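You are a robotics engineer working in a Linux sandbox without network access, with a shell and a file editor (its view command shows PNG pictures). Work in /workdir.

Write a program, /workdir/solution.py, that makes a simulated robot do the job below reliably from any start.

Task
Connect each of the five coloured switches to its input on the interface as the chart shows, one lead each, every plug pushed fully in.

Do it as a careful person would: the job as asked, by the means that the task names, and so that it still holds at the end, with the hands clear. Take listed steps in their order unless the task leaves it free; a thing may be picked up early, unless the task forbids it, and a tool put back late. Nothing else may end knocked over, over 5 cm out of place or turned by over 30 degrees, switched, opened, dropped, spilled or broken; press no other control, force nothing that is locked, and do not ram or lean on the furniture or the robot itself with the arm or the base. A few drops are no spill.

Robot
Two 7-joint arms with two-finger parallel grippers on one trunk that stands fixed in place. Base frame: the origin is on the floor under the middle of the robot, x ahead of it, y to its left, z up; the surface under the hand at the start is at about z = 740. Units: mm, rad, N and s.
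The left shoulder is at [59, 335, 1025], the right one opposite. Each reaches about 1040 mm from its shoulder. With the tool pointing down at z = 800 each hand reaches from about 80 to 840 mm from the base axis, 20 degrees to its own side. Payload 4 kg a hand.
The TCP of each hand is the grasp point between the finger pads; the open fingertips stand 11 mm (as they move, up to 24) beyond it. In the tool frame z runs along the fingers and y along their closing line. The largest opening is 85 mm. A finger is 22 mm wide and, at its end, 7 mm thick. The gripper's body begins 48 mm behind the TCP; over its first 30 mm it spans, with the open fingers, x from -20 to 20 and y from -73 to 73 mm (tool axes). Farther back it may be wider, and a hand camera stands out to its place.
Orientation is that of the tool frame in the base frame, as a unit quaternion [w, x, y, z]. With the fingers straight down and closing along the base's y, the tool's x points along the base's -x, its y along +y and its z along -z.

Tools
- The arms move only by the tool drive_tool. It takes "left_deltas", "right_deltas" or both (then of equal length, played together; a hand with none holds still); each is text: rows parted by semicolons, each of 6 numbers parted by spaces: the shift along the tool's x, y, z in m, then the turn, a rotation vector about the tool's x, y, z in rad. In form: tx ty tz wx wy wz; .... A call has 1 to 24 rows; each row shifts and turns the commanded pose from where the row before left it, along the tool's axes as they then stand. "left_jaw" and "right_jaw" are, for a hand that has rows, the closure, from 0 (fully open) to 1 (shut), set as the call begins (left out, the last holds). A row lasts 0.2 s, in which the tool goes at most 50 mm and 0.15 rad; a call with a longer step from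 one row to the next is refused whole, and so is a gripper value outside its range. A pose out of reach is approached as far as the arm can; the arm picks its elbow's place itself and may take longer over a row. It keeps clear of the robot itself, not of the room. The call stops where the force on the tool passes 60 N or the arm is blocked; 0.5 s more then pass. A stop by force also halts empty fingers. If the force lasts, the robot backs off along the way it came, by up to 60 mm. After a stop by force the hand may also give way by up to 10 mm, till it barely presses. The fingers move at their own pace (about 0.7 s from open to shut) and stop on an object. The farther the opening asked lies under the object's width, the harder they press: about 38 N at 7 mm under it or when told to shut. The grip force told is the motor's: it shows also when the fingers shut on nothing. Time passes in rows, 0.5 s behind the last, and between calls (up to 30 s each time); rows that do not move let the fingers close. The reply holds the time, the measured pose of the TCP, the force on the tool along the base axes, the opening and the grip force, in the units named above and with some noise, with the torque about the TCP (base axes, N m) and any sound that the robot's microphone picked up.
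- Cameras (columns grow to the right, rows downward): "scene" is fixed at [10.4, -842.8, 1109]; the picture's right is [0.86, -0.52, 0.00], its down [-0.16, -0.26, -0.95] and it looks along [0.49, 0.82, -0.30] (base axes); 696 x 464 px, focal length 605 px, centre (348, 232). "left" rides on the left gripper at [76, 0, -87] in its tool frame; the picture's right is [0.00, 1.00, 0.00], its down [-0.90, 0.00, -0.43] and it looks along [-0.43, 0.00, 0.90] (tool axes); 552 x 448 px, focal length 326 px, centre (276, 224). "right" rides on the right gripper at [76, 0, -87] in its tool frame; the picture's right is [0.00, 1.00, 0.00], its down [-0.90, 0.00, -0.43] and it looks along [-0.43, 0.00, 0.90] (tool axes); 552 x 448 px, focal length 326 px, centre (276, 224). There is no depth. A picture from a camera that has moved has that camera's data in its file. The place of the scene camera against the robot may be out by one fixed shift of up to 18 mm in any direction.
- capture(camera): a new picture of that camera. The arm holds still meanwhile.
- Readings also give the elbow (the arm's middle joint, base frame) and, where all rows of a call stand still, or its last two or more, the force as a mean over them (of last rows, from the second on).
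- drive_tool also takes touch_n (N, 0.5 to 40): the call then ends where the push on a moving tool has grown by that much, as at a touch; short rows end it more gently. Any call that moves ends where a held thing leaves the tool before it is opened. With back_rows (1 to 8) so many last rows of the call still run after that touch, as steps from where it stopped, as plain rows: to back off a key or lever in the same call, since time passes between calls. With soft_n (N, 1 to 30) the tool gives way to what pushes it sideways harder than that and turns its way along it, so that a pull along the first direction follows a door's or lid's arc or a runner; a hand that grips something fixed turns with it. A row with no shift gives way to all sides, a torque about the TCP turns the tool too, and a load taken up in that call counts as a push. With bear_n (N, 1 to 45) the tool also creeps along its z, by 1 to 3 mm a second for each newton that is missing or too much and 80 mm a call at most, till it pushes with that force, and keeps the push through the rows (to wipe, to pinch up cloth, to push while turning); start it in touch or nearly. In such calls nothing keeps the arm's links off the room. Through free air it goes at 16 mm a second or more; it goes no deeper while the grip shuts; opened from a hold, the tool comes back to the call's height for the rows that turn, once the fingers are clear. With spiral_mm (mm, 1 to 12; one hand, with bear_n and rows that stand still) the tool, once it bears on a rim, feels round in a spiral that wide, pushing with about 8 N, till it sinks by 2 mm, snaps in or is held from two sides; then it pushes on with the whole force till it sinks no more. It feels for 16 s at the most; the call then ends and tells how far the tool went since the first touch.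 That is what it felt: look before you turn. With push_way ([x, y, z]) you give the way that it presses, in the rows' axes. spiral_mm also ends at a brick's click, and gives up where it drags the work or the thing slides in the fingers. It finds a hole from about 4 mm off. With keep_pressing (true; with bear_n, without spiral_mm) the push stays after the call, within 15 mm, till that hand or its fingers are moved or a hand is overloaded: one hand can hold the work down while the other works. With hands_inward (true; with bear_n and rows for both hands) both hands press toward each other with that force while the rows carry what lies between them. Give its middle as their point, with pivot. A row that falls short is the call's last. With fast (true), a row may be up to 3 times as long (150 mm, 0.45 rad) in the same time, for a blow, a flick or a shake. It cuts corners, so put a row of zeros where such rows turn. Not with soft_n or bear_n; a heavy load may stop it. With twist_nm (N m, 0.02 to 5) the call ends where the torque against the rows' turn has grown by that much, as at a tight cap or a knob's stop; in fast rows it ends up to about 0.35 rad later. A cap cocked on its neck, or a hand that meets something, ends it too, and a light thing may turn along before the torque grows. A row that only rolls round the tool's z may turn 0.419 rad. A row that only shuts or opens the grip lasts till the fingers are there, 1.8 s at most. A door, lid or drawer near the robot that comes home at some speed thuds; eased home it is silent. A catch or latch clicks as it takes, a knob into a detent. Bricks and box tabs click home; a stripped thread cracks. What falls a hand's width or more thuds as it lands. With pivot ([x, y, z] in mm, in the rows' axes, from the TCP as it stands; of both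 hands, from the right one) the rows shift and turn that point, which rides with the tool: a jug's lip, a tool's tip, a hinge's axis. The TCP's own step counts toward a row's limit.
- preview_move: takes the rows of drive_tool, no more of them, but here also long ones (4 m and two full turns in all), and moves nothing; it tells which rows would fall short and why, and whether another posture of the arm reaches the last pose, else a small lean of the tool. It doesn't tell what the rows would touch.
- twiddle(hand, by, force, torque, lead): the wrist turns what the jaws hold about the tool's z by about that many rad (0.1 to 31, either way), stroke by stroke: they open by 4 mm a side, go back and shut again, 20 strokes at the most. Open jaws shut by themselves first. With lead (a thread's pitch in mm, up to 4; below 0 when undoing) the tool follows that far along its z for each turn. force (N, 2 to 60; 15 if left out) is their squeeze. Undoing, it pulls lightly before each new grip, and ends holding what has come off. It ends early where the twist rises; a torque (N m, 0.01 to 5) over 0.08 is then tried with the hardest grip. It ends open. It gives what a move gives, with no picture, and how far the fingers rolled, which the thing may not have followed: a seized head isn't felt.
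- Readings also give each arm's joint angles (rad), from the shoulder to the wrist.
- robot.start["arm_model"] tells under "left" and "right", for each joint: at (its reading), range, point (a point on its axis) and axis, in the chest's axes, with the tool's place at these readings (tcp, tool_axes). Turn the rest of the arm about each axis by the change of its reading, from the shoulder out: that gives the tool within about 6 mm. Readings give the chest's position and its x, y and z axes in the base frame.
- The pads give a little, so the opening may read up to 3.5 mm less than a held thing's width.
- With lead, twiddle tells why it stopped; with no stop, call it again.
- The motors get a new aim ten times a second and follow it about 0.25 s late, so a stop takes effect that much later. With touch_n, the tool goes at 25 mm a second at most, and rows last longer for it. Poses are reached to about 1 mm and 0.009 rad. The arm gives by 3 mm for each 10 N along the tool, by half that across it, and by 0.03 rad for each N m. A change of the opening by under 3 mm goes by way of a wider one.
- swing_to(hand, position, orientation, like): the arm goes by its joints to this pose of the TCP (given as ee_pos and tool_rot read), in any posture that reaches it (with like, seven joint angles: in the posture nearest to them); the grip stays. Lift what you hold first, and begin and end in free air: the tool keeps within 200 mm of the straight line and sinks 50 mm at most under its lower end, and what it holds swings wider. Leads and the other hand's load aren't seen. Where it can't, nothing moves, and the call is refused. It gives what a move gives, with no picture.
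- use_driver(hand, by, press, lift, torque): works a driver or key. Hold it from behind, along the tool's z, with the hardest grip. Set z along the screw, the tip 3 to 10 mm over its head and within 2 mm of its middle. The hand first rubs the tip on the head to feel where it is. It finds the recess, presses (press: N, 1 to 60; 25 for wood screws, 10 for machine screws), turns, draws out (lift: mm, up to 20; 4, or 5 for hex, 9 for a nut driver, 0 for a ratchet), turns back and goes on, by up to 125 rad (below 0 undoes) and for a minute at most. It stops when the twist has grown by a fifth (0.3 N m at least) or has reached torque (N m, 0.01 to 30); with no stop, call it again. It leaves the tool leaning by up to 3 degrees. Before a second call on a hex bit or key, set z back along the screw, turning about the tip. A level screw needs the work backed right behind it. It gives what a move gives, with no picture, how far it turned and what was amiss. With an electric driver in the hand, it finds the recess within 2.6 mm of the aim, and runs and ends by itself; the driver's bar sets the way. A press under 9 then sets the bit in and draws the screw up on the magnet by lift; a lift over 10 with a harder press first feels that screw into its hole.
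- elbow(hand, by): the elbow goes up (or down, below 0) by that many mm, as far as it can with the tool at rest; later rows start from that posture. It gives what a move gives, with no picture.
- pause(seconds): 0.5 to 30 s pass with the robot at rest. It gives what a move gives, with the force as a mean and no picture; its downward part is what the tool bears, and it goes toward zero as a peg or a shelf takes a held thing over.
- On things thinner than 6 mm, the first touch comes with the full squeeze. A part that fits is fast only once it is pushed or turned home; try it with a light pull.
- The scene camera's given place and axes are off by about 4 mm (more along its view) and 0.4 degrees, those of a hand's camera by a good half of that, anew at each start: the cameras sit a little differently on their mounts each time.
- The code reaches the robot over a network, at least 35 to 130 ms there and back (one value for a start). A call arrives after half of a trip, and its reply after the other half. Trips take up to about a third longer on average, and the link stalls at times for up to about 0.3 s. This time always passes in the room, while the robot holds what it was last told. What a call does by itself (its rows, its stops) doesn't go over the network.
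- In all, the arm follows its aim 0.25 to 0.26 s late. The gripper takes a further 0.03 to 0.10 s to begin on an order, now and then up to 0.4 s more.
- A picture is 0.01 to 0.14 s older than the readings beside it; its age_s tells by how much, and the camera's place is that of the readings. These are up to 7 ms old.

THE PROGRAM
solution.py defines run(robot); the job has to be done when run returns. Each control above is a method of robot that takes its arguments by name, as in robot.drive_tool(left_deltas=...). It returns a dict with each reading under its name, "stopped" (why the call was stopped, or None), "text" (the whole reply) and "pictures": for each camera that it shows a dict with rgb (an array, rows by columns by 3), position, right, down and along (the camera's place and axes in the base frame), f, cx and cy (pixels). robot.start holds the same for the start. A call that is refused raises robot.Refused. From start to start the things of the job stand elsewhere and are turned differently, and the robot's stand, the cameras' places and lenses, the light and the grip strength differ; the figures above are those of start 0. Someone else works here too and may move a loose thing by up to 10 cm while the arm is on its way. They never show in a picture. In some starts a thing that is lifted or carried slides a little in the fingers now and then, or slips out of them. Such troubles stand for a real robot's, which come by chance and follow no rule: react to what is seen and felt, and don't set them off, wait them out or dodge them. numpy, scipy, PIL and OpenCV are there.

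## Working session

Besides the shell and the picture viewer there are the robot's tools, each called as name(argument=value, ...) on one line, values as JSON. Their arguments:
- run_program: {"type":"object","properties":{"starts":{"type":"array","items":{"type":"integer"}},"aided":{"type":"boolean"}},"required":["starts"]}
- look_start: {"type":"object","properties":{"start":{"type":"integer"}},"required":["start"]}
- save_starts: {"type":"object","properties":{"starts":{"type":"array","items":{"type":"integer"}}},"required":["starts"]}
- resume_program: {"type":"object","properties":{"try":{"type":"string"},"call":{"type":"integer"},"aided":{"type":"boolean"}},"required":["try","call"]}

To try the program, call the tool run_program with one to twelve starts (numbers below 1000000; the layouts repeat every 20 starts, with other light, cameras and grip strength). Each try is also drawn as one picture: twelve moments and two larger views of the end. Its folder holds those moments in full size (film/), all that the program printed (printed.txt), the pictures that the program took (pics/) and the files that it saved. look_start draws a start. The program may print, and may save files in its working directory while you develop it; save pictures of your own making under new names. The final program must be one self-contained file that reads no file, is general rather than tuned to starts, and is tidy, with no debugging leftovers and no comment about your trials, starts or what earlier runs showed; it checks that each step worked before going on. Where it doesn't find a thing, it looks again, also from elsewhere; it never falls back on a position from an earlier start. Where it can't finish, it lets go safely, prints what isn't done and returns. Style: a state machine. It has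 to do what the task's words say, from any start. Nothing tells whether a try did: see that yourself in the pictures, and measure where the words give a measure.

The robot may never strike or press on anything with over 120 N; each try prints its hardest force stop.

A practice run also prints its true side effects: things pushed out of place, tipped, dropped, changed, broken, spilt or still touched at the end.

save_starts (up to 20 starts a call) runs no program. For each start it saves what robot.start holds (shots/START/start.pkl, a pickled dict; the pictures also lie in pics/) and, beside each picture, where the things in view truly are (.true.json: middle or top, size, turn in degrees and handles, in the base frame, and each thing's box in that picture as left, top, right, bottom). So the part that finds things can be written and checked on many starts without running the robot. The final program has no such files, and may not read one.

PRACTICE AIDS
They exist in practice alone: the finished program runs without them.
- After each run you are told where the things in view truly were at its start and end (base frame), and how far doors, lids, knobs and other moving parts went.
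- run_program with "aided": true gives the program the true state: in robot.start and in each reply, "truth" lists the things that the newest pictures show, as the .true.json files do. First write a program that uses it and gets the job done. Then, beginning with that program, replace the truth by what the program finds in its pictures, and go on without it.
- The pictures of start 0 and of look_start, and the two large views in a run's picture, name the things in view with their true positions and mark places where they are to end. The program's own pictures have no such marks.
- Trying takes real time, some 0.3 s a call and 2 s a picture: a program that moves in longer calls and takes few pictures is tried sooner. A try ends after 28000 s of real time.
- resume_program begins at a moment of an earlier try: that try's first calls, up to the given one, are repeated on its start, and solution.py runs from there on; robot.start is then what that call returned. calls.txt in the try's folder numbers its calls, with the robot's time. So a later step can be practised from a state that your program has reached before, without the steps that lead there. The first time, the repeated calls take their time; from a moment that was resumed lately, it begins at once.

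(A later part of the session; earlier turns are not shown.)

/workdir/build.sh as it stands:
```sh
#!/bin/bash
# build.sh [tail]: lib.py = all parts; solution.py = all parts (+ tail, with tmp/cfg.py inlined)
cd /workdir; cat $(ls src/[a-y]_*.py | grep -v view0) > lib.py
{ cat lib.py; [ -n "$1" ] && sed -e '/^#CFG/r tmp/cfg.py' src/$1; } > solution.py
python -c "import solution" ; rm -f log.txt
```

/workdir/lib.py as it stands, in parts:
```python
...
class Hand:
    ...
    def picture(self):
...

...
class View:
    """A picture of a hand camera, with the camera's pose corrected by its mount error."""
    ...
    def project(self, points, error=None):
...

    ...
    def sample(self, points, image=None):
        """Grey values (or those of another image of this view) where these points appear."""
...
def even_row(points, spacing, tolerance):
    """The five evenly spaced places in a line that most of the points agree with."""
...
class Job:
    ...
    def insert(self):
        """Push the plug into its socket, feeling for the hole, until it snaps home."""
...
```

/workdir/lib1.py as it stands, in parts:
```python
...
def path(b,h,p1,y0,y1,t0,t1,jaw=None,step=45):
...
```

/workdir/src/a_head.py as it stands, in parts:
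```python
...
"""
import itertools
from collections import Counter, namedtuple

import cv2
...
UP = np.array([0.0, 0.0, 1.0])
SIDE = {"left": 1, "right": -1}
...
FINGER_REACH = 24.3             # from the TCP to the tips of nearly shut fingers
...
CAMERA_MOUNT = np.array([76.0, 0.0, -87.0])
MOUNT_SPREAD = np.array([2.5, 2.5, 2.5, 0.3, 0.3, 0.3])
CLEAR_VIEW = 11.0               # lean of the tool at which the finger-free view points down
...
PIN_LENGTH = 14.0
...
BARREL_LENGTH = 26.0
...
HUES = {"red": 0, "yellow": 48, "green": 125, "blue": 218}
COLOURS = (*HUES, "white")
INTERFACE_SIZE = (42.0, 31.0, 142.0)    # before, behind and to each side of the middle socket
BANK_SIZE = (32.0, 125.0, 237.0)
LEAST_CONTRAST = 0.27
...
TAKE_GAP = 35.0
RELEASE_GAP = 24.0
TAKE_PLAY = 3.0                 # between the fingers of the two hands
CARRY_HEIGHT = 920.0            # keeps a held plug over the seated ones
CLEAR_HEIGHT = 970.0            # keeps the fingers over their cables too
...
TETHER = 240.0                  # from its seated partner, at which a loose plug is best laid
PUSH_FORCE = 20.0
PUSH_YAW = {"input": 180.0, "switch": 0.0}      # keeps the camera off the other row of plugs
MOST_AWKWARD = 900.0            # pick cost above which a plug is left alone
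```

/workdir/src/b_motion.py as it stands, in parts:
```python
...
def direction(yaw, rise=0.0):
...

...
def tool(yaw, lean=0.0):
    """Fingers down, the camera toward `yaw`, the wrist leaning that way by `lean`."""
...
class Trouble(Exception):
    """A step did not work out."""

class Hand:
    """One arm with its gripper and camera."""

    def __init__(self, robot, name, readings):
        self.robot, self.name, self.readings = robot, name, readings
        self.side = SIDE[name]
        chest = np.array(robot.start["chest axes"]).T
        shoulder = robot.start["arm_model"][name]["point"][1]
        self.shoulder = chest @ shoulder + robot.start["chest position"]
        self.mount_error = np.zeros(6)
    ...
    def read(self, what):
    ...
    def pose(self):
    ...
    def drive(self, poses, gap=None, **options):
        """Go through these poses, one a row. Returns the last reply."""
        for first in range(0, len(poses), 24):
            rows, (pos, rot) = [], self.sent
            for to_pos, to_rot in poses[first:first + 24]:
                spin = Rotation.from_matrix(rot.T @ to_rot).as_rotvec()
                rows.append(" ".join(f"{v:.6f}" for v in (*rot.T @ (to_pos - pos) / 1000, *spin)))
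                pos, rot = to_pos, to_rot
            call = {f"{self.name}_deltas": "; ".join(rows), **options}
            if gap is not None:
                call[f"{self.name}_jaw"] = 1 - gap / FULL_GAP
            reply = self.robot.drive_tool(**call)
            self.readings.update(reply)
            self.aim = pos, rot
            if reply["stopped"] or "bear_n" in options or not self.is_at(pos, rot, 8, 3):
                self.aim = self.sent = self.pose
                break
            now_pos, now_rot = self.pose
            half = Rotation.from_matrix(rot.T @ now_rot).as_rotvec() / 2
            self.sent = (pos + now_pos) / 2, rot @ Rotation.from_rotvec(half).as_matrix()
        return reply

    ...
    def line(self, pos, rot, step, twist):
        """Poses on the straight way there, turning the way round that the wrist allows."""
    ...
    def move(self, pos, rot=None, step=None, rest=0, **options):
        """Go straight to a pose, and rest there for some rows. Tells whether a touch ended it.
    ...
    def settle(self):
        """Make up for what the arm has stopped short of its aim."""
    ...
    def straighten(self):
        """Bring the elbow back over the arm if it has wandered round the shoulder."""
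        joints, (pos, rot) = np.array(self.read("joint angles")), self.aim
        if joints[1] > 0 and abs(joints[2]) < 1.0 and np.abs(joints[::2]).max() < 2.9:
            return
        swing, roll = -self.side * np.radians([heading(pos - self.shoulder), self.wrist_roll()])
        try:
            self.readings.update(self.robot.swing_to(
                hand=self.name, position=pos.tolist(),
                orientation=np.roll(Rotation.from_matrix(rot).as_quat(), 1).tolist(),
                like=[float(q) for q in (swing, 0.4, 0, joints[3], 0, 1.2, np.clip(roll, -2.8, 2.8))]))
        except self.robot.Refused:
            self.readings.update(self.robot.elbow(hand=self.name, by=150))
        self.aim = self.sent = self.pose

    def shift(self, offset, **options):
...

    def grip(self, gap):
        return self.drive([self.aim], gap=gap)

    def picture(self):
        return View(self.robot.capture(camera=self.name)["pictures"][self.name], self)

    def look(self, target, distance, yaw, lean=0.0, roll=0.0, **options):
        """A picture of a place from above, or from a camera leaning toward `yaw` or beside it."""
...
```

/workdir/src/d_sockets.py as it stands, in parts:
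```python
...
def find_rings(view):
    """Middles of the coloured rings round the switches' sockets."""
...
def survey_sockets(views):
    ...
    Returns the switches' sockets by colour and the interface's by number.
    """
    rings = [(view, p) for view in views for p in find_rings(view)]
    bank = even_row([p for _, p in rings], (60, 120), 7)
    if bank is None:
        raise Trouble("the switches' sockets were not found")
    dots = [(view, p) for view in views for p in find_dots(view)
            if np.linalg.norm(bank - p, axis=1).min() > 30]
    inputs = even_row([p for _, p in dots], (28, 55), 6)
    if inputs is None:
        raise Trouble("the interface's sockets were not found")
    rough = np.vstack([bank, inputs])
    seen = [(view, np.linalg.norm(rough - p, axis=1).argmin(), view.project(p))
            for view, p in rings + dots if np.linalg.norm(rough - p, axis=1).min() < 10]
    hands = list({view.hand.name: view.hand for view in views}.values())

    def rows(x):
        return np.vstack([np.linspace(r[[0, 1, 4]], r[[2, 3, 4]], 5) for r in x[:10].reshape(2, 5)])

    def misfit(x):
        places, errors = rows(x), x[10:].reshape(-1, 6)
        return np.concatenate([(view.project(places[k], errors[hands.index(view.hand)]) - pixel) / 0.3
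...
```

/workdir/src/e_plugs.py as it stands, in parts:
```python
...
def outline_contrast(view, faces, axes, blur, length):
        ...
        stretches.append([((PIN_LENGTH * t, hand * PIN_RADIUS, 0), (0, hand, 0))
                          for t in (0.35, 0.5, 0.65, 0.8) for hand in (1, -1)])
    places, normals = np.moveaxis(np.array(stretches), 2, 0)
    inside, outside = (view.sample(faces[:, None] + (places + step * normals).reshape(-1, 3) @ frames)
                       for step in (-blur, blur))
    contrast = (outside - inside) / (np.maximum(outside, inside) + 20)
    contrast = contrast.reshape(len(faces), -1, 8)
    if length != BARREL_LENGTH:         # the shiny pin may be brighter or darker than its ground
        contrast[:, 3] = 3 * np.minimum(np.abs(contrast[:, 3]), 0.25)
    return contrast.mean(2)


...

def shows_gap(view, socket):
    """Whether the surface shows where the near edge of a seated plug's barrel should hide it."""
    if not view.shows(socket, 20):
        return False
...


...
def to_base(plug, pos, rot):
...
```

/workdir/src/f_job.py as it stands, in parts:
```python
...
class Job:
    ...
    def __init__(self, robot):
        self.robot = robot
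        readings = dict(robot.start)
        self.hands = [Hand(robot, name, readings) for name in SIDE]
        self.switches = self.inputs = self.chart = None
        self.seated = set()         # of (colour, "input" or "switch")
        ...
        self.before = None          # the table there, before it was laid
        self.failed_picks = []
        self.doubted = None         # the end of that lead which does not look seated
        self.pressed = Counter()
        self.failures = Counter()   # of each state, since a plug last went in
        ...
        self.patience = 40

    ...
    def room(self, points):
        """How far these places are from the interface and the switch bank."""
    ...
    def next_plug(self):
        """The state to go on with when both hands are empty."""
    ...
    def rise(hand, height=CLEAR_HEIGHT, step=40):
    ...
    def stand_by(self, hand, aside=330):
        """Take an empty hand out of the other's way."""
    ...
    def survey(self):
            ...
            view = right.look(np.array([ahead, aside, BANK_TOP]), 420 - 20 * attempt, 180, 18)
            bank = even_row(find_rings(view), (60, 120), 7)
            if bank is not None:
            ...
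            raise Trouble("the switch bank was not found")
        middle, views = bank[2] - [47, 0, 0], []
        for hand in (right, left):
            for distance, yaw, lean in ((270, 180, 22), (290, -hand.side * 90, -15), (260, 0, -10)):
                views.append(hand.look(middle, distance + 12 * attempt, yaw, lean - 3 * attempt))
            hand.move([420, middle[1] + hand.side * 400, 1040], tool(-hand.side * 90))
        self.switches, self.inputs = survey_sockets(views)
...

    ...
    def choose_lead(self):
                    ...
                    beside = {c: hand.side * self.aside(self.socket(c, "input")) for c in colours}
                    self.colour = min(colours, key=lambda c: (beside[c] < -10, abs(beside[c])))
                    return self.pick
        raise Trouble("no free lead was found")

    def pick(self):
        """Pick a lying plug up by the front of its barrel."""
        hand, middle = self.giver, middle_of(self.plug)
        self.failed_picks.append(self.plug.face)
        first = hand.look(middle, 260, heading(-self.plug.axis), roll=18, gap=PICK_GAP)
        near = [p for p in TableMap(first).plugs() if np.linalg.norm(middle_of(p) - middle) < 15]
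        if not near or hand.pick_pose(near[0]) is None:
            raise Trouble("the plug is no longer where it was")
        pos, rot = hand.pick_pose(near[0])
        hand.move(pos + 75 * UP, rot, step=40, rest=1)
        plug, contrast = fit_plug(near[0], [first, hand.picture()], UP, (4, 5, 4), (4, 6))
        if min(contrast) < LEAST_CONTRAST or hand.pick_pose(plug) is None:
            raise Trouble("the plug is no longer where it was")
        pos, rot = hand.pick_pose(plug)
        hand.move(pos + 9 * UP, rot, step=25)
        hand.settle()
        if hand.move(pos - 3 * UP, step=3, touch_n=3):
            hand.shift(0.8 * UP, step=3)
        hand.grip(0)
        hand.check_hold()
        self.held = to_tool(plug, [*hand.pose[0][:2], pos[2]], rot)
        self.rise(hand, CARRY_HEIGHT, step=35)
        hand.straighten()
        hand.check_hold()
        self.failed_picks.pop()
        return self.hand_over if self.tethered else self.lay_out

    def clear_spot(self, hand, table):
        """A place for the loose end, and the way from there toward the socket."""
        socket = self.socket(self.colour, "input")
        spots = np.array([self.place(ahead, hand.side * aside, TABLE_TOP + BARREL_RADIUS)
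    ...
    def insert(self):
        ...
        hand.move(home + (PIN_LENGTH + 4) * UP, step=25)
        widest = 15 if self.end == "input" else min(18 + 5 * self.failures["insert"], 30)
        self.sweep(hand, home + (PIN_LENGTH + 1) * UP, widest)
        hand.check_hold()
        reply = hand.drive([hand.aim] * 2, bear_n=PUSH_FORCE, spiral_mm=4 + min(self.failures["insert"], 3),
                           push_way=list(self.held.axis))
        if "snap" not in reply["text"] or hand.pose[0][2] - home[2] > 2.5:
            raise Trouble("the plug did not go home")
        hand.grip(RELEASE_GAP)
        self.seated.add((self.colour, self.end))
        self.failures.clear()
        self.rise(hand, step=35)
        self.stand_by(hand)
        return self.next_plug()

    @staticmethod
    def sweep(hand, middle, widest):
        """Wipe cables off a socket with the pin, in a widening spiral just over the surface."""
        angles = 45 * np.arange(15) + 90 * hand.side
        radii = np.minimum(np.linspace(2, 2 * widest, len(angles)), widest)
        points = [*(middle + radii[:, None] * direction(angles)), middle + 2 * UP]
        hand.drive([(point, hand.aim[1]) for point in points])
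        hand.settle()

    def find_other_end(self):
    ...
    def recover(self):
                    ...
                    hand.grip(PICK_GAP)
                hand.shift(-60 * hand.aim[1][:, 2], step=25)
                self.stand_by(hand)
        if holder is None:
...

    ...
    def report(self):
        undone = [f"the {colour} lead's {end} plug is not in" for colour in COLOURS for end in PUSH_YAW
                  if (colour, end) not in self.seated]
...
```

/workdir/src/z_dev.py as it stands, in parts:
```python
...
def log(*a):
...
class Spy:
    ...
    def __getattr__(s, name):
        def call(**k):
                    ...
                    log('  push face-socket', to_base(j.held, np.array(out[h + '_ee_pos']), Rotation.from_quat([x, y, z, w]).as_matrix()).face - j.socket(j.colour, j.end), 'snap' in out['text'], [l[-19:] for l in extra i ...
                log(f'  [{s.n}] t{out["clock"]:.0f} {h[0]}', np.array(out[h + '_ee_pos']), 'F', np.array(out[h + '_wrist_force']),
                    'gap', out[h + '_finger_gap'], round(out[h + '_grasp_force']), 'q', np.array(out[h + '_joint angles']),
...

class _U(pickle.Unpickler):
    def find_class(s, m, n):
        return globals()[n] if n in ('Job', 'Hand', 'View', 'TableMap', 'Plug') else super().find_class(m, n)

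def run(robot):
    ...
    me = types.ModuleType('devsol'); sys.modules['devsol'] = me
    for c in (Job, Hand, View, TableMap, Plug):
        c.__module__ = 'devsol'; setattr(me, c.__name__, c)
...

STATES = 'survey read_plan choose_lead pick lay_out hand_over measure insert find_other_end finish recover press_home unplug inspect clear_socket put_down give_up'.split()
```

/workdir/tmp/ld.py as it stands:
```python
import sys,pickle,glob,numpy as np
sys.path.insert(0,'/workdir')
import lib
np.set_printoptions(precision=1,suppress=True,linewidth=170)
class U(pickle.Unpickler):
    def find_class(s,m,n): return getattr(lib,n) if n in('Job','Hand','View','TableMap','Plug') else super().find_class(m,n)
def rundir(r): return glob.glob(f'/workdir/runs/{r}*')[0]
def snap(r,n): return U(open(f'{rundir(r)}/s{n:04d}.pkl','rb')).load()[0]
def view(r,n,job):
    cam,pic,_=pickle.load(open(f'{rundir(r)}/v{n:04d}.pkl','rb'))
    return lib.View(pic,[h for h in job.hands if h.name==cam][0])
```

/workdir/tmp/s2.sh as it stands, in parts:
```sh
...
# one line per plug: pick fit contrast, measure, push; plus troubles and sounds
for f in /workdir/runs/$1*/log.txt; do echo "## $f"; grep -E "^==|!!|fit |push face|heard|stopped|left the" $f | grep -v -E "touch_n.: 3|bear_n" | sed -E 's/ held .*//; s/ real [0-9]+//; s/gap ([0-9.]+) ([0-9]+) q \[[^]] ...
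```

View /workdir/tmp/v.png

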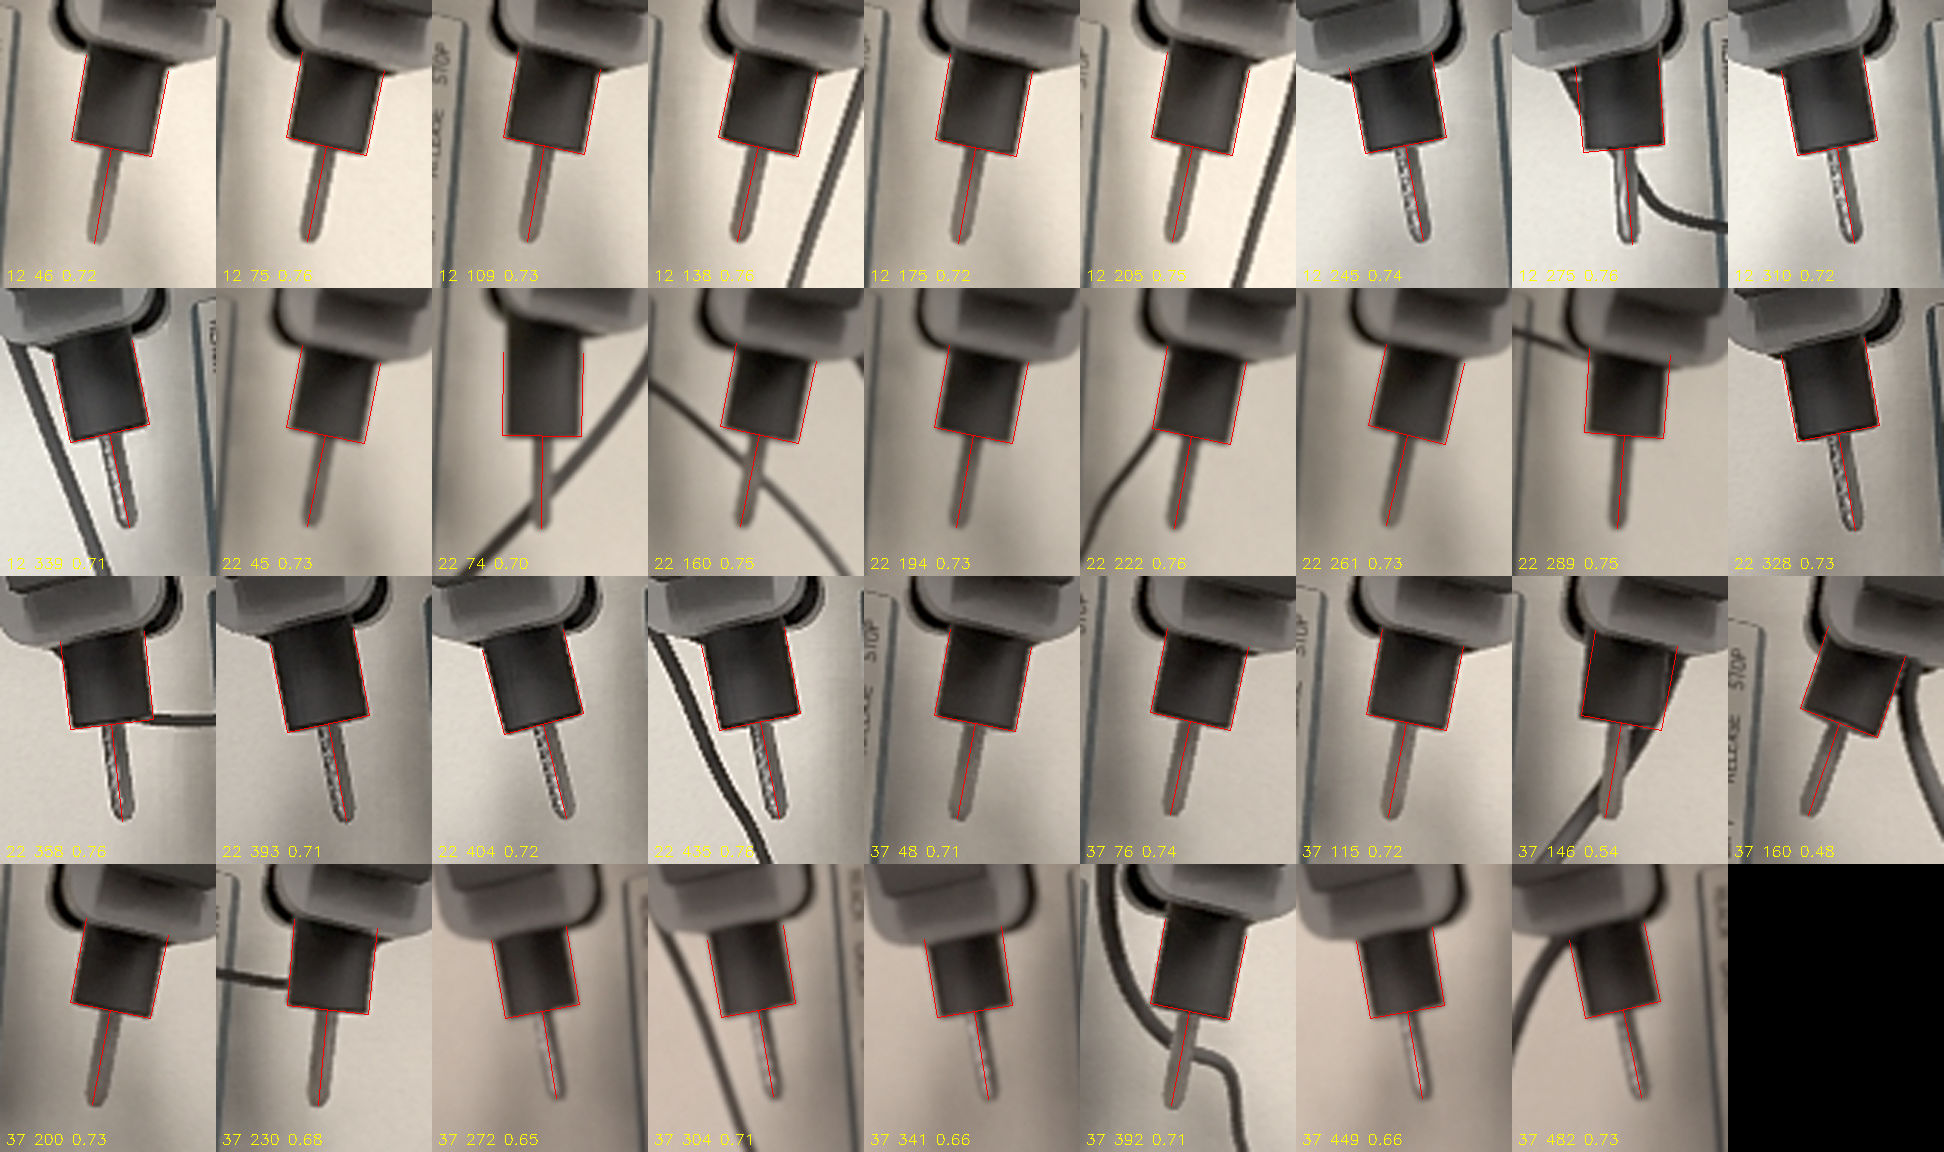

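```bash
cd /workdir && cp -r src tmp/src_v1 && python - <<'E'
def sub(p,*pairs):
    s=open(p).read()
    for a,b in pairs:
        assert s.count(a)==1,(p,a,s.count(a))
        s=s.replace(a,b)
    open(p,'w').write(s)
sub('src/a_head.py',
 ("np.array([2.5, 2.5, 2.5, 0.3, 0.3, 0.3])","np.array([2.5, 2.5, 6.0, 0.3, 0.3, 0.3])"),
 ("RELEASE_GAP = 24.0\n","RELEASE_GAP = 24.0\nPRESS_GAP = 8.0                 # passes the strain relief, but not the barrel\n"),
 ("import itertools\n","import itertools\nimport re\n"))
sub('src/e_plugs.py',("3 * np.minimum(np.abs(contrast[:, 3]), 0.25)","2.5 * np.minimum(np.abs(contrast[:, 3]), 0.25)"),
('''def shows_gap(view, socket):''','''def cable_across(view, socket):
    """The way from a socket to a cable that passes close by it, square to the cable; or None."""
    offsets = np.arange(4.5, 10.6, 0.5)[:, None, None] * direction(np.arange(0, 360, 6))
    value = view.sample(socket + offsets, view.rgb.max(2))
    dark = offsets[value < 0.62 * np.percentile(value, 75)][:, :2]
    if len(dark) < 15:
        return None
    normal = np.linalg.eigh(np.cov(dark.T))[1][:, 0]
    return np.array([*np.copysign(1, dark.mean(0) @ normal) * normal, 0])


def shows_gap(view, socket):'''))
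sub('src/d_sockets.py',("(60, 120), 7)","(60, 120), 9)"),("(28, 55), 6)","(28, 55), 8)"),(".min() < 10]",".min() < 14]"))
sub('src/b_motion.py',
('''class Hand:
''','''class Readings(dict):
    """The newest readings, and whether a plug has been heard to pop out of its socket."""

    popped = False

    def take(self, reply):
        self.update(reply)
        self.popped |= heard(reply, "pop")
        return reply


def heard(reply, sound):
    return bool(re.search(rf"heard.*\\b{sound}", reply["text"]))


class Hand:
'''),
('''            reply = self.robot.drive_tool(**call)
            self.readings.update(reply)
''','''            reply = self.readings.take(self.robot.drive_tool(**call))
'''),
("self.readings.update(self.robot.swing_to(","self.readings.take(self.robot.swing_to("),
("self.readings.update(self.robot.elbow(","self.readings.take(self.robot.elbow("),
('''        return View(self.robot.capture(camera=self.name)["pictures"][self.name], self)
''','''        reply = self.readings.take(self.robot.capture(camera=self.name))
        return View(reply["pictures"][self.name], self)
'''),
('''    def grip(self, gap):
''','''    def follow(self, places, rot, step=10, **options):
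        """Go through some places in one call, turning to `rot` on the way to the last."""
        poses, start = [], self.aim
        for k, pos in enumerate(places, 1):
            poses += self.line(pos, rot if k == len(places) else self.aim[1], step, 0.1)
            self.aim = poses[-1]
        self.aim = start
        if self.drive(poses, **options)["stopped"]:
            raise Trouble(f"the {self.name} hand was stopped")

    def grip(self, gap):
'''))
sub('src/f_job.py',
('''        readings = dict(robot.start)
        self.hands = [Hand(robot, name, readings) for name in SIDE]
''','''        self.readings = Readings(robot.start)
        self.hands = [Hand(robot, name, self.readings) for name in SIDE]
'''),
('''        self.failed_picks = []
''','''        self.failed_picks = []
        self.lowest = {}            # how high the lowest plug of each row stands
'''),
('''        middle, views = bank[2] - [47, 0, 0], []
        for hand in (right, left):
            for distance, yaw, lean in ((270, 180, 22), (290, -hand.side * 90, -15), (260, 0, -10)):
                views.append(hand.look(middle, distance + 12 * attempt, yaw, lean - 3 * attempt))
''','''        middle, views = bank[2] - [47, 0, 0], [view]
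        for hand in (right, left):
            for aside, distance, yaw, lean in (
                    (-60, 270, 180, 22), (0, 290, -hand.side * 90, -15), (70, 260, 0, -10)):
                target = middle + [0, hand.side * aside, 0]
                views.append(hand.look(target, distance + 12 * attempt, yaw, lean - 3 * attempt))
'''),
("bank = even_row(find_rings(view), (60, 120), 7)","bank = even_row(find_rings(view), (60, 120), 9)"),
('''                    self.colour = min(colours, key=lambda c: (beside[c] < -10, abs(beside[c])))
                    return self.pick
        raise Trouble("no free lead was found")
''','''                    self.colour = min(colours, key=lambda c: (beside[c] < -10, abs(beside[c])))
                    return self.clear_sockets
        raise Trouble("no free lead was found")

    def clear_sockets(self):
        """Move other leads' cables off this lead's sockets, so that no plug comes to sit on one."""
        hand = self.giver
        for end in ENDS[self.tethered:]:
            socket = self.socket(self.colour, end)
            for attempt in range(4):
                way = cable_across(hand.look(socket, 240, -hand.side * 90), socket)
                if way is None:
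                    break
                self.wipe(hand, socket, way * (-1) ** attempt)
        return self.pick

    def wipe(self, hand, socket, way):
        """Stroke shut fingers over a socket, about that way and as far as there is room."""
        strokes = np.arange(-14, 51, 4)[:, None] * direction(np.arange(0, 360, 15))[:, None]
        blocked = (socket + strokes)[..., 0] > min(ring[0] for ring in self.switches.values()) + 30
        for end in self.seated:
            blocked |= np.linalg.norm((socket + strokes - self.socket(*end))[..., :2], axis=-1) < 22
        gain = np.where(blocked.cumsum(1) == 0, strokes @ way, -np.inf)
        best, length = np.unravel_index(gain.argmax(), gain.shape)
        start = socket + strokes[best, 0] + FINGER_REACH * UP
        hand.move(start + 100 * UP, tool(-hand.side * 90), gap=0)
        hand.move(start + 9 * UP, step=25)
        hand.settle()
        hand.move(start - 3 * UP, step=3, touch_n=3)
        start = hand.aim[0] + 0.8 * UP
        end = start + strokes[best, length] - strokes[best, 0]
        hand.follow([start, end, end + 20 * UP], hand.aim[1])
        self.rise(hand, CARRY_HEIGHT)
'''),
('''        widest = 15 if self.end == "input" else min(18 + 5 * self.failures["insert"], 30)
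        self.sweep(hand, home + (PIN_LENGTH + 1) * UP, widest)
''','''        hand.settle()
'''),
('''        if "snap" not in reply["text"] or hand.pose[0][2] - home[2] > 2.5:
            raise Trouble("the plug did not go home")
        hand.grip(RELEASE_GAP)
        self.seated.add((self.colour, self.end))
        self.failures.clear()
        self.rise(hand, step=35)
        self.stand_by(hand)
        return self.next_plug()

    @staticmethod
    def sweep(hand, middle, widest):
        """Wipe cables off a socket with the pin, in a widening spiral just over the surface."""
        angles = 45 * np.arange(15) + 90 * hand.side
        radii = np.minimum(np.linspace(2, 2 * widest, len(angles)), widest)
        points = [*(middle + radii[:, None] * direction(angles)), middle + 2 * UP]
        hand.drive([(point, hand.aim[1]) for point in points])
        hand.settle()
''','''        if not heard(reply, "snap") or hand.pose[0][2] - home[2] > 4:
            raise Trouble("the plug did not go home")
        return self.seat

    def seat(self):
        """Let go and press on the back of the barrel, which also tells whether it is fully in."""
        hand, end = self.taker, self.end
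        socket, rot = self.socket(self.colour, end), tool(PUSH_YAW[end])
        back = np.array([socket[0], to_base(self.held, *hand.pose).face[1],
                         socket[2] + BARREL_LENGTH + FINGER_REACH])
        self.seated.add((self.colour, end))
        hand.grip(RELEASE_GAP)
        # Going sideways first slips the cable out of the fingers' joints.
        aside = 32 * rot[:, 0]
        hand.follow([hand.aim[0] + aside + 4 * UP, back + aside + 5 * UP, back + 5 * UP], rot)
        hand.settle()
        hand.grip(PRESS_GAP)
        hand.drive([hand.aim] * 7, bear_n=SEAT_FORCE)
        height = hand.pose[0][2] - back[2]
        hand.follow([back + 5 * UP, back + aside + 12 * UP], rot, gap=RELEASE_GAP)
        self.rise(hand, step=35)
        self.stand_by(hand)
        if height < -4:
            self.seated.discard((self.colour, end))
            raise Trouble("the plug did not stay in")
        self.lowest[end] = min(height, self.lowest.get(end, 1.5))
        if height > self.lowest[end] + 1.2:
            print(f"the {self.colour} lead's {end} plug stands {height - self.lowest[end]:.1f} mm too high")
        self.failures.clear()
        return self.next_plug()
'''),
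('''                hand.shift(-60 * hand.aim[1][:, 2], step=25)
''','''                if hand.aim[0][2] < CLEAR_HEIGHT and abs(self.aside(hand.aim[0])) < 280:
                    hand.shift(-60 * hand.aim[1][:, 2], step=25)
'''),
("for colour in COLOURS for end in PUSH_YAW","for colour in COLOURS for end in ENDS"))
sub('src/a_head.py',("PUSH_FORCE = 20.0\n","PUSH_FORCE = 20.0\nSEAT_FORCE = 15.0\n"),
('''COLOURS = (*HUES, "white")\n''','''COLOURS = (*HUES, "white")\nENDS = ("input", "switch")      # of a lead, in the order in which they go in\n'''))
sub('src/z_dev.py',
("('Job', 'Hand', 'View', 'TableMap', 'Plug')","('Job', 'Hand', 'View', 'TableMap', 'Plug', 'Readings')"),
("(Job, Hand, View, TableMap, Plug)","(Job, Hand, View, TableMap, Plug, Readings)"),
("clear_socket put_down","clear_sockets seat put_down"),
("""                log(f'  [{s.n}] t{out""","""                elif 'bear_n' in k:
                    j = s.job; e = min(itertools.product(COLOURS, ENDS), key=lambda e: np.linalg.norm((j.socket(*e) - out[h + '_ee_pos'])[:2]))
                    log('  press', *e, h, np.array(out[h + '_ee_pos']) - j.socket(*e) - (BARREL_LENGTH + FINGER_REACH) * UP, 'z', out[h + '_ee_pos'][2], 'F', np.array(out[h + '_wrist_force']))
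                log(f'  [{s.n}] t{out"""),
("class _U(","""_ca = cable_across
def cable_across(view, socket):
    w = _ca(view, socket); log('  cable', w); return w

class _U("""))
sub('tmp/ld.py',("'TableMap','Plug')","'TableMap','Plug','Readings')"))
E
cat > tmp/cfg.py <<'E'
def hook(job,name,spy):
    return name=='pick' and len(job.seated)>=4
E
./build.sh z_dev.py; sed -i 's/fit |push face|heard/fit |push face|press |cable |heard/' tmp/s2.sh
```

```text
(no output)
```

run_program(starts=[22])

```text
start 22: the program ran to its end; ended at 243 s after 166 calls; force stops 8, the hardest at 72 N; side effects: none; picture: runs/017_start22/film.png
truly, at the start (base frame, mm): jack lead middle [422.0, 413.0, 742.0]; jack plug middle [316.0, 467.0, 746.0], turned 62.0 degrees; jack plug middle [304.0, 429.0, 746.0], turned 37.0 degrees; jack lead middle [447.0, 325.0, 742.0]; jack plug middle [343.0, 376.0, 746.0], turned 58.0 degrees; jack plug middle [327.0, 339.0, 746.0], turned 44.0 degrees; jack lead middle [627.0, 301.0, 742.0]; jack plug middle [509.0, 282.0, 746.0], turned 93.0 degrees; jack plug middle [522.0, 244.0, 746.0], turned 74.0 degrees; jack lead middle [572.0, -303.0, 743.0]; jack plug middle [453.0, -321.0, 746.0], turned 107.0 degrees; jack plug middle [467.0, -358.0, 746.0], turned -110.0 degrees; jack lead middle [484.0, -337.0, 742.0]; jack plug middle [374.0, -383.0, 746.0], turned 103.0 degrees; jack plug middle [395.0, -417.0, 746.0], turned -1.0 degrees; red access switch middle [592.0, 150.0, 780.0], slid to -0.0 (shut 0.0, open 3.0)
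truly, at the end (base frame, mm): jack lead middle [422.0, 413.0, 742.0]; jack plug middle [316.0, 467.0, 746.0], turned 62.0 degrees; jack plug middle [304.0, 429.0, 746.0], turned 37.0 degrees; jack lead middle [490.0, 48.0, 783.0]; jack plug middle [415.0, 184.0, 748.0], turned 77.0 degrees; jack plug middle [414.0, -20.0, 785.0], turned 173.0 degrees; jack lead middle [627.0, 300.0, 742.0]; jack plug middle [509.0, 282.0, 746.0], turned 76.0 degrees; jack plug middle [522.0, 244.0, 746.0], turned 74.0 degrees; jack lead middle [572.0, -303.0, 743.0]; jack plug middle [453.0, -321.0, 746.0], turned 107.0 degrees; jack plug middle [467.0, -358.0, 746.0], turned -110.0 degrees; jack lead middle [484.0, -337.0, 742.0]; jack plug middle [374.0, -383.0, 746.0], turned 103.0 degrees; jack plug middle [395.0, -417.0, 746.0], turned -1.0 degrees; red access switch middle [592.0, 150.0, 780.0], slid to -0.0 (shut 0.0, open 3.0)
truly, parts that move: red access switch slides from 0 (shut) to 3 (open) mm: -0 at the start, -0 to -0 on the way, -0 at the end; white access switch slides from 0 (shut) to 3 (open) mm: -0 at the start, -0 to -0 on the way, -0 at the end; green access switch slides from 0 (shut) to 3 (open) mm: -0 at the start, -0 to -0 on the way, -0 at the end; yellow access switch slides from 0 (shut) to 3 (open) mm: -0 at the start, -0 to -0 on the way, -0 at the end; blue access switch slides from 0 (shut) to 3 (open) mm: -0 at the start, -0 to -0 on the way, -0 at the end
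chart: {'green': 1, 'blue': 2, 'white': 3, 'yellow': 4, 'red': 5}
seat: the plug did not stay in
clear_sockets: the left hand did not get to [417. -34. 809.]
clear_sockets: the left hand did not get to [417. -34. 809.]
clear_sockets: the left hand did not get to [417. -34. 809.]
clear_sockets: the left hand did not get to [417. -34. 809.]
clear_sockets: the left hand did not get to [417. -34. 809.]
clear_sockets: the left hand did not get to [417. -34. 809.]
clear_sockets: the left hand did not get to [417. -34. 809.]
clear_sockets: the left hand did not get to [414. -34. 809.]
not done: the red lead's input plug is not in; the red lead's switch plug is not in; the yellow lead's input plug is not in; the yellow lead's switch plug is not in; the green lead's input plug is not in; the green lead's switch plug is not in; the blue lead's input plug is not in; the blue lead's switch plug is not in; the white lead's input plug is not in; the white lead's switch plug is not in
seated 0 calls 166 real 423
```

```bash
cd /workdir && sed -n '/== clear_sockets @21/,/== recover @8/p' runs/017*/log.txt | sed -E 's/ q \[[^]]*\]//' | cut -c1-230 | head -90
```

```text
== clear_sockets @21 real 54 white input held None spot None
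  [22] t40 l [413.1  37.1 914.2] F [-0.2 -0.3 -0.2] gap 85.0 0   
  [23] capture left
  cable None
  [24] t42 l [ 506.7 -131.4  905.1] F [ 0.8 -1.3  0.7] gap 85.0 0   
  [25] capture left
  cable None
== pick @25 real 62 white input held None spot None
  [26] t45 l [284.4 314.8 907.2] F [-0.6  0.9 -0.9] gap 26.6 0   
  [27] capture left
  [28] t50 l [316.4 343.5 840. ] F [0.3 0.8 0.3] gap 26.6 0   
  [29] capture left
  fit [317.2 342.7 745.9] yaw 156 rise 0.1 moved [-0.1 -0.2 -0.1] turned 0.5 c [0.46, 0.44]
  [30] t51 l [316.1 343.6 773.9] F [ 0.4  0.4 -0.2] gap 26.6 0   
  [31] t53 l [316.9 342.6 763.8] F [-0.2  0.7  0.7] gap 26.6 0 {'touch_n': 3} stopped in row 5 (left hand): the force on the tool changed by as much as was asked; the commanded pose now li 
  [32] t54 l [316.9 342.7 764.8] F [ 0.8  0.2 -0.7] gap 26.6 0   
  [33] t55 l [317.  342.7 764.8] F [ 0.2 -0.5  0. ] gap 12.0 42   
  [34] t57 l [317.  344.  919.6] F [-1.2  0.6  0.1] gap 12.0 43   
== lay_out @34 real 84 white input held (array([ 0.1, -0. , 19. ]), np.float64(-90.1)) spot None
  [35] t59 l [ 446.5  343.6 1205.5] F [ 0.2  0.1 -0.1] gap 12.0 42   
  [36] t61 l [ 438.2  419.3 1204.9] F [-0.4  0.4 -0.6] gap 12.0 43   
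  [37] capture left
  [38] t65 l [ 418.  285. 1205.] F [-0.6  0.4 -0.2] gap 12.0 42   
  [39] t66 l [ 418.4  284.4 1160.1] F [ 0.3 -0.2 -1.2] gap 12.0 42   
  [40] t70 l [403.   86.1 950.9] F [0.4 0.1 0.2] gap 12.0 43   
== hand_over @40 real 118 white input held (array([ 0.1, -0. , 19. ]), np.float64(-90.1)) spot [413.6 229.6 746. ]
  [41] t72 l [379.2 102.9 933.8] F [-0.2  0.5  0.1] gap 12.0 42   
  [42] t75 r [378.8  13.8 997. ] F [ 1.1 -0.6 -0.1] gap 35.6 0   
  [43] t76 r [380.5  61.7 947.6] F [ 0.8 -0.7  0.4] gap 35.6 0   
  [44] t77 r [379.1  62.5 947.8] F [-1.2 -0.5  0.4] gap 35.6 0   
  [45] t78 r [379.3  62.6 948.1] F [-1.1 -0.3  0.8] gap 12.3 43   
  [46] t80 l [379.  102.9 933.8] F [ 0.   1.2 -0.9] gap 35.3 0   
  [47] t81 l [378.1 138.7 968.2] F [-0.6  0.7 -0.2] gap 35.3 0   
== measure @47 real 140 white input held (array([-0.4, -0. , 38.3]), np.float64(-0.0)) spot [413.6 229.6 746. ]
  [48] t85 r [378.5  61.2 947.6] F [0.1 0.2 0.8] gap 12.3 43   
  [49] t86 l [377.  166.3 914.6] F [0.5 0.3 0. ] gap 35.3 0   
  [50] capture left
  fit [378.8  87.8 921. ] yaw 90 rise -45.0 moved [-0.3 -0.5  0.5] turned 0.2 c [0.7]
  [51] t89 l [ 445.9  308.8 1020. ] F [0.7 0.3 0.1] gap 35.3 0   
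== insert @51 real 159 white input held (array([ 0. , -0. , 37.6]), np.float64(0.1)) spot [413.6 229.6 746. ]
  [52] t92 r [413.5 -20.9 919.3] F [ 0.4 -0.8 -0.1] gap 12.3 43   
  [53] t94 r [413.  -19.9 832. ] F [-0.1 -0.1 -0.3] gap 12.3 43   
  [54] t95 r [414.  -20.2 830.7] F [-0.2 -0.3  0.4] gap 12.3 43   
  push face-socket [ 0.2  0.4 -0.3] True [': [-0.9, 0.0, -5.7]']
  [55] t103 r [413.4 -20.1 812.7] F [ 0.9 -0.4  0. ] gap 12.3 42 {'bear_n': 20.0} stopped in row 2 (right hand): it sank and bears again, or is held from two sides; the commanded pose is now t ['the right tool went since the first
== seat @55 real 195 white input held (array([ 0. , -0. , 37.6]), np.float64(0.1)) spot [413.6 229.6 746. ]
  [56] t104 r [413.3 -20.1 812.6] F [-0.9 -0.6  0.3] gap 24.5 0   
  [57] t107 r [413.9 -20.5 830.4] F [ 0.4  0.3 -0.4] gap 24.5 0   
  [58] t108 r [413.9 -20.3 830.3] F [-0.8 -0.6  0.8] gap 8.9 0   
  press white input right [ 0.9  0.4 -4.1] z 821.6 F [-1.5 -1.1 14.2]
  [59] t110 r [414.5 -20.  821.6] F [-1.5 -1.1 14.2] gap 9.3 26 {'bear_n': 15.0}  
  [60] t112 r [380.7 -19.8 831. ] F [0.  0.1 0. ] gap 23.9 0   
  [61] t114 r [381.8 -19.5 966.3] F [ 0.1 -0.6 -0.1] gap 23.9 0   
  [62] t116 r [ 449.2 -350.8 1018.2] F [ 0.2  0.2 -0.2] gap 23.9 0   
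  !! Trouble('the plug did not stay in')
== recover @62 real 213 white input held (array([ 0. , -0. , 37.6]), np.float64(0.1)) spot [413.6 229.6 746. ]
  [63] t117 r [ 449.1 -350.4 1019.4] F [0.1 0.4 0.7] gap 23.9 0   
  [64] t118 l [ 445.9  308.8 1020.1] F [0.  0.6 0.6] gap 35.3 0   
== choose_lead @64 real 215 white input held (array([ 0. , -0. , 37.6]), np.float64(0.1)) spot [413.6 229.6 746. ]
  [65] t119 l [ 432.5  307.9 1039.6] F [-0.2 -0.1 -0.3] gap 35.3 0   
  [66] capture left
== clear_sockets @66 real 219 white input held (array([ 0. , -0. , 37.6]), np.float64(0.1)) spot [413.6 229.6 746. ]
  [67] t122 l [414.   38.6 915.2] F [-0.3  0.5  0.5] gap 35.3 0   
  [68] capture left
  cable [-0.2  1.   0. ]
  [69] t124 l [418.3 -32.9 899.2] F [ 0.9  0.6 -0.4] gap 0.0 32   
  [70] t125 l [418.1 -36.3 822.4] F [-2.9  4.4 26.4] gap 0.0 32   
  [71] t126 l [418.4 -36.8 822.2] F [-4.9  5.6 47.8] gap 0.0 32   
  [72] t127 l [418.6 -37.3 818.8] F [ 0.1 -0.6 -0.9] gap 0.0 0  stopped in row 1 (left hand): the force on the tool passed its limit at 71 N (the readings are from after the  
  !! Trouble('the left hand did not get to [417. -34. 809.]')
== recover @72 real 233 white input held (array([ 0. , -0. , 37.6]), np.float64(0.1)) spot [413.6 229.6 746. ]
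  [73] t128 r [ 448.8 -349.9 1019.4] F [ 0.2 -1.2 -0.3] gap 23.9 0   
  [74] t129 l [419.4 -37.4 821.6] F [ 0.3  0.5 -0.4] gap 25.7 0   
  [75] t130 l [418.3 -37.  880.5] F [-0.4  0.7  0. ] gap 25.7 0   
  [76] t131 l [418.6 -36.8 901. ] F [-0.5  0.2  0.3] gap 25.7 0   
  [77] t134 l [ 448.9  310.3 1019.6] F [-0.1  0.2 -0.5] gap 25.7 0   
== choose_lead @77 real 242 white input held (array([ 0. , -0. , 37.6]), np.float64(0.1)) spot [413.6 229.6 746. ]
  [78] t136 l [ 434.1  307.4 1039.6] F [ 0.8  0.1 -0.1] gap 25.7 0   
  [79] capture left
== clear_sockets @79 real 247 white input held (array([ 0. , -0. , 37.6]), np.float64(0.1)) spot [413.6 229.6 746. ]
  [80] t140 l [413.9  36.7 916.1] F [ 0.3 -0.1  0. ] gap 25.7 0   
  [81] capture left
  cable [-0.2  1.   0. ]
  [82] t141 l [416.5 -33.8 900.2] F [ 0.2 -1.2  0.4] gap 0.0 34   
  [83] t142 l [418.4 -36.5 822.5] F [-4.5  4.2 26.3] gap 0.0 34   
  [84] t143 l [418.5 -36.6 822.2] F [-5.8  5.  49.3] gap 0.0 34   
  [85] t144 l [418.8 -36.8 820.5] F [-0.1 -1.1 -0.3] gap 0.0 0  stopped in row 1 (left hand): the force on the tool passed its limit at 69 N (the readings are from after the  
  !! Trouble('the left hand did not get to [417. -34. 809.]')
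== recover @85 real 261 white input held (array([ 0. , -0. , 37.6]), np.float64(0.1)) spot [413.6 229.6 746. ]
```

```bash
cd /workdir && cat > tmp/cfg.py <<'E'
RESUME=('017_start22',55)
def hook(job,name,spy): return False
def exp(job,spy):
    hand,end=job.taker,job.end
    socket, rot = job.socket(job.colour, end), tool(PUSH_YAW[end])
    back = np.array([socket[0], to_base(job.held, *hand.pose).face[1], socket[2] + 22 + FINGER_REACH])
    hand.grip(RELEASE_GAP)
    hand.move(back+6*UP,rot,step=10)
    job.giver.look(socket+[0,0,20],170,90,60)
    for dx,dy,gap,f in ((0,0,8,15),(0,0,8,8),(0,1,8,15),(0,-1,8,15),(3,0,8,15),(0,0,6.5,15),(0,1,6.5,15),(0,0,6.5,8),(0,0,9,15),(0,0,5,15)):
        log('TRY',dx,dy,gap,f)
        hand.move(back+[dx,dy,6],rot,step=10,gap=16); hand.settle(); hand.grip(gap)
        hand.drive([hand.aim]*7,bear_n=f)
        if (dx,dy,gap,f)==(0,0,8,15): job.giver.picture()
        hand.grip(16)
E
./build.sh z_dev.py
```

```text
(no output)
```

resume_program(try="017_start22", call=55)

```text
start 22: the program ran to its end; ended at 179 s after 62 calls; force stops 0; side effects: sw lead2 b is still touched; picture: runs/018_start22/film.png
truly, at the start (base frame, mm): jack lead middle [422.0, 413.0, 742.0]; jack plug middle [316.0, 467.0, 746.0], turned 62.0 degrees; jack plug middle [304.0, 429.0, 746.0], turned 37.0 degrees; jack lead middle [447.0, 325.0, 742.0]; jack plug middle [343.0, 376.0, 746.0], turned 58.0 degrees; jack plug middle [327.0, 339.0, 746.0], turned 44.0 degrees; jack lead middle [627.0, 301.0, 742.0]; jack plug middle [509.0, 282.0, 746.0], turned 93.0 degrees; jack plug middle [522.0, 244.0, 746.0], turned 74.0 degrees; jack lead middle [572.0, -303.0, 743.0]; jack plug middle [453.0, -321.0, 746.0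], turned 107.0 degrees; jack plug middle [467.0, -358.0, 746.0], turned -110.0 degrees; jack lead middle [484.0, -337.0, 742.0]; jack plug middle [374.0, -383.0, 746.0], turned 103.0 degrees; jack plug middle [395.0, -417.0, 746.0], turned -1.0 degrees; red access switch middle [592.0, 150.0, 780.0], slid to -0.0 (shut 0.0, open 3.0)
truly, at the end (base frame, mm): jack lead middle [422.0, 413.0, 742.0]; jack plug middle [316.0, 467.0, 746.0], turned 62.0 degrees; jack plug middle [304.0, 429.0, 746.0], turned 37.0 degrees; jack lead middle [488.0, 51.0, 782.0]; jack plug middle [413.0, 190.0, 747.0], turned 85.0 degrees; jack plug middle [414.0, -21.0, 785.0], turned 178.0 degrees; jack lead middle [627.0, 301.0, 742.0]; jack lead middle [572.0, -303.0, 743.0]; jack plug middle [453.0, -321.0, 746.0], turned 107.0 degrees; jack plug middle [467.0, -358.0, 746.0], turned -110.0 degrees; jack lead middle [484.0, -337.0, 742.0]; jack plug middle [374.0, -383.0, 746.0], turned 103.0 degrees; jack plug middle [395.0, -417.0, 746.0], turned -1.0 degrees; green access switch middle [592.0, -20.0, 780.0], slid to -0.0 (shut 0.0, open 3.0); blue access switch middle [592.0, -105.0, 780.0], slid to -0.0 (shut 0.0, open 3.0); yellow access switch middle [592.0, 65.0, 780.0], slid to -0.0 (shut 0.0, open 3.0)
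truly, parts that move: red access switch slides from 0 (shut) to 3 (open) mm: -0 at the start, -0 to -0 on the way, -0 at the end; white access switch slides from 0 (shut) to 3 (open) mm: -0 at the start, -0 to -0 on the way, -0 at the end; green access switch slides from 0 (shut) to 3 (open) mm: -0 at the start, -0 to -0 on the way, -0 at the end; yellow access switch slides from 0 (shut) to 3 (open) mm: -0 at the start, -0 to -0 on the way, -0 at the end; blue access switch slides from 0 (shut) to 3 (open) mm: -0 at the start, -0 to -0 on the way, -0 at the end
not done: the red lead's input plug is not in; the red lead's switch plug is not in; the yellow lead's input plug is not in; the yellow lead's switch plug is not in; the green lead's input plug is not in; the green lead's switch plug is not in; the blue lead's input plug is not in; the blue lead's switch plug is not in; the white lead's input plug is not in; the white lead's switch plug is not in
seated 0 calls 117 real 207
```

```bash
cd /workdir && grep -E "TRY|press|bear_n|capture" runs/018*/log.txt | sed -E 's/ q \[[^]]*\]//' | cut -c1-150; python - <<'E'
import sys,glob; sys.path.insert(0,'/workdir/tmp')
from ld import *
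from lib import *
from PIL import Image
j=snap('017',55); ims=[]
for f in sorted(glob.glob('/workdir/runs/018*/v*.pkl')):
    v=view('018',int(f[-8:-4]),j); s=j.socket('white','input'); c=v.project(s+20*UP); S=7
    M=np.float32([[S,0,350-S*c[0]],[0,S,400-S*c[1]]])
    im=cv2.warpAffine((255*(v.rgb/255)**.55).astype(np.uint8),M,(700,800),flags=cv2.INTER_CUBIC)
    for h in (0,10,20,22,26,36):
        for dx in (-9,9): cv2.circle(im,tuple((M@[*v.project(s+[dx,0,h]),1]).astype(int)),2,(255,0,255),-1)
    ims.append(im)
Image.fromarray(np.hstack(ims)).save('/workdir/tmp/v.png')
E
```

```text
  [59] capture left
TRY 0 0 8 15
  press white input right [ 1.9  0.4 -3.6] z 822.1 F [  0.4 -21.4  14.8]
  [63] t106 r [415.5 -20.  822.1] F [  0.4 -21.4  14.8] gap 7.9 0 {'bear_n': 15}  
  [64] capture left
TRY 0 0 8 8
  press white input right [ 1.2  1.6 -3.3] z 822.4 F [  2.3 -22.8   7. ]
  [70] t114 r [414.8 -18.8 822.4] F [  2.3 -22.8   7. ] gap 7.6 0 {'bear_n': 8}  
TRY 0 1 8 15
  press white input right [ 1.   3.1 -2.9] z 822.8 F [  1.8 -30.5  15.1]
  [75] t121 r [414.6 -17.3 822.8] F [  1.8 -30.5  15.1] gap 7.5 0 {'bear_n': 15}  
TRY 0 -1 8 15
  press white input right [ 1.2  2.3 -3.2] z 822.5 F [  2.1 -26.3  15.5]
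  [81] t129 r [414.8 -18.1 822.5] F [  2.1 -26.3  15.5] gap 7.7 0 {'bear_n': 15}  
TRY 3 0 8 15
  press white input right [ 3.2  2.7 -2.9] z 822.8 F [ -2.2 -27.9  15.7]
  [87] t137 r [416.8 -17.7 822.8] F [ -2.2 -27.9  15.7] gap 7.4 1 {'bear_n': 15}  
TRY 0 0 6.5 15
  press white input right [ 0.9  2.5 -2.6] z 823.1 F [  2.3 -27.   13.6]
  [93] t145 r [414.5 -17.9 823.1] F [  2.3 -27.   13.6] gap 7.2 4 {'bear_n': 15}  
TRY 0 1 6.5 15
  press white input right [ 1.1  3.2 -2.7] z 823.0 F [  2.2 -30.1  14.6]
  [99] t153 r [414.7 -17.2 823. ] F [  2.2 -30.1  14.6] gap 7.6 2 {'bear_n': 15}  
TRY 0 0 6.5 8
  press white input right [ 0.4  2.8 -2.5] z 823.2 F [  2.5 -27.6   8.5]
  [105] t161 r [414.  -17.6 823.2] F [  2.5 -27.6   8.5] gap 7.4 0 {'bear_n': 8}  
TRY 0 0 9 15
  press white input right [ 0.7  3.5 -2.9] z 822.8 F [  3.1 -30.8  14.9]
  [110] t169 r [414.3 -16.9 822.8] F [  3.1 -30.8  14.9] gap 8.7 0 {'bear_n': 15}  
TRY 0 0 5 15
  press white input right [-0.2  2.8  0.2] z 825.9 F [  2.3 -27.3  14.7]
  [116] t177 r [413.4 -17.6 825.9] F [  2.3 -27.3  14.7] gap 6.6 41 {'bear_n': 15}  
```

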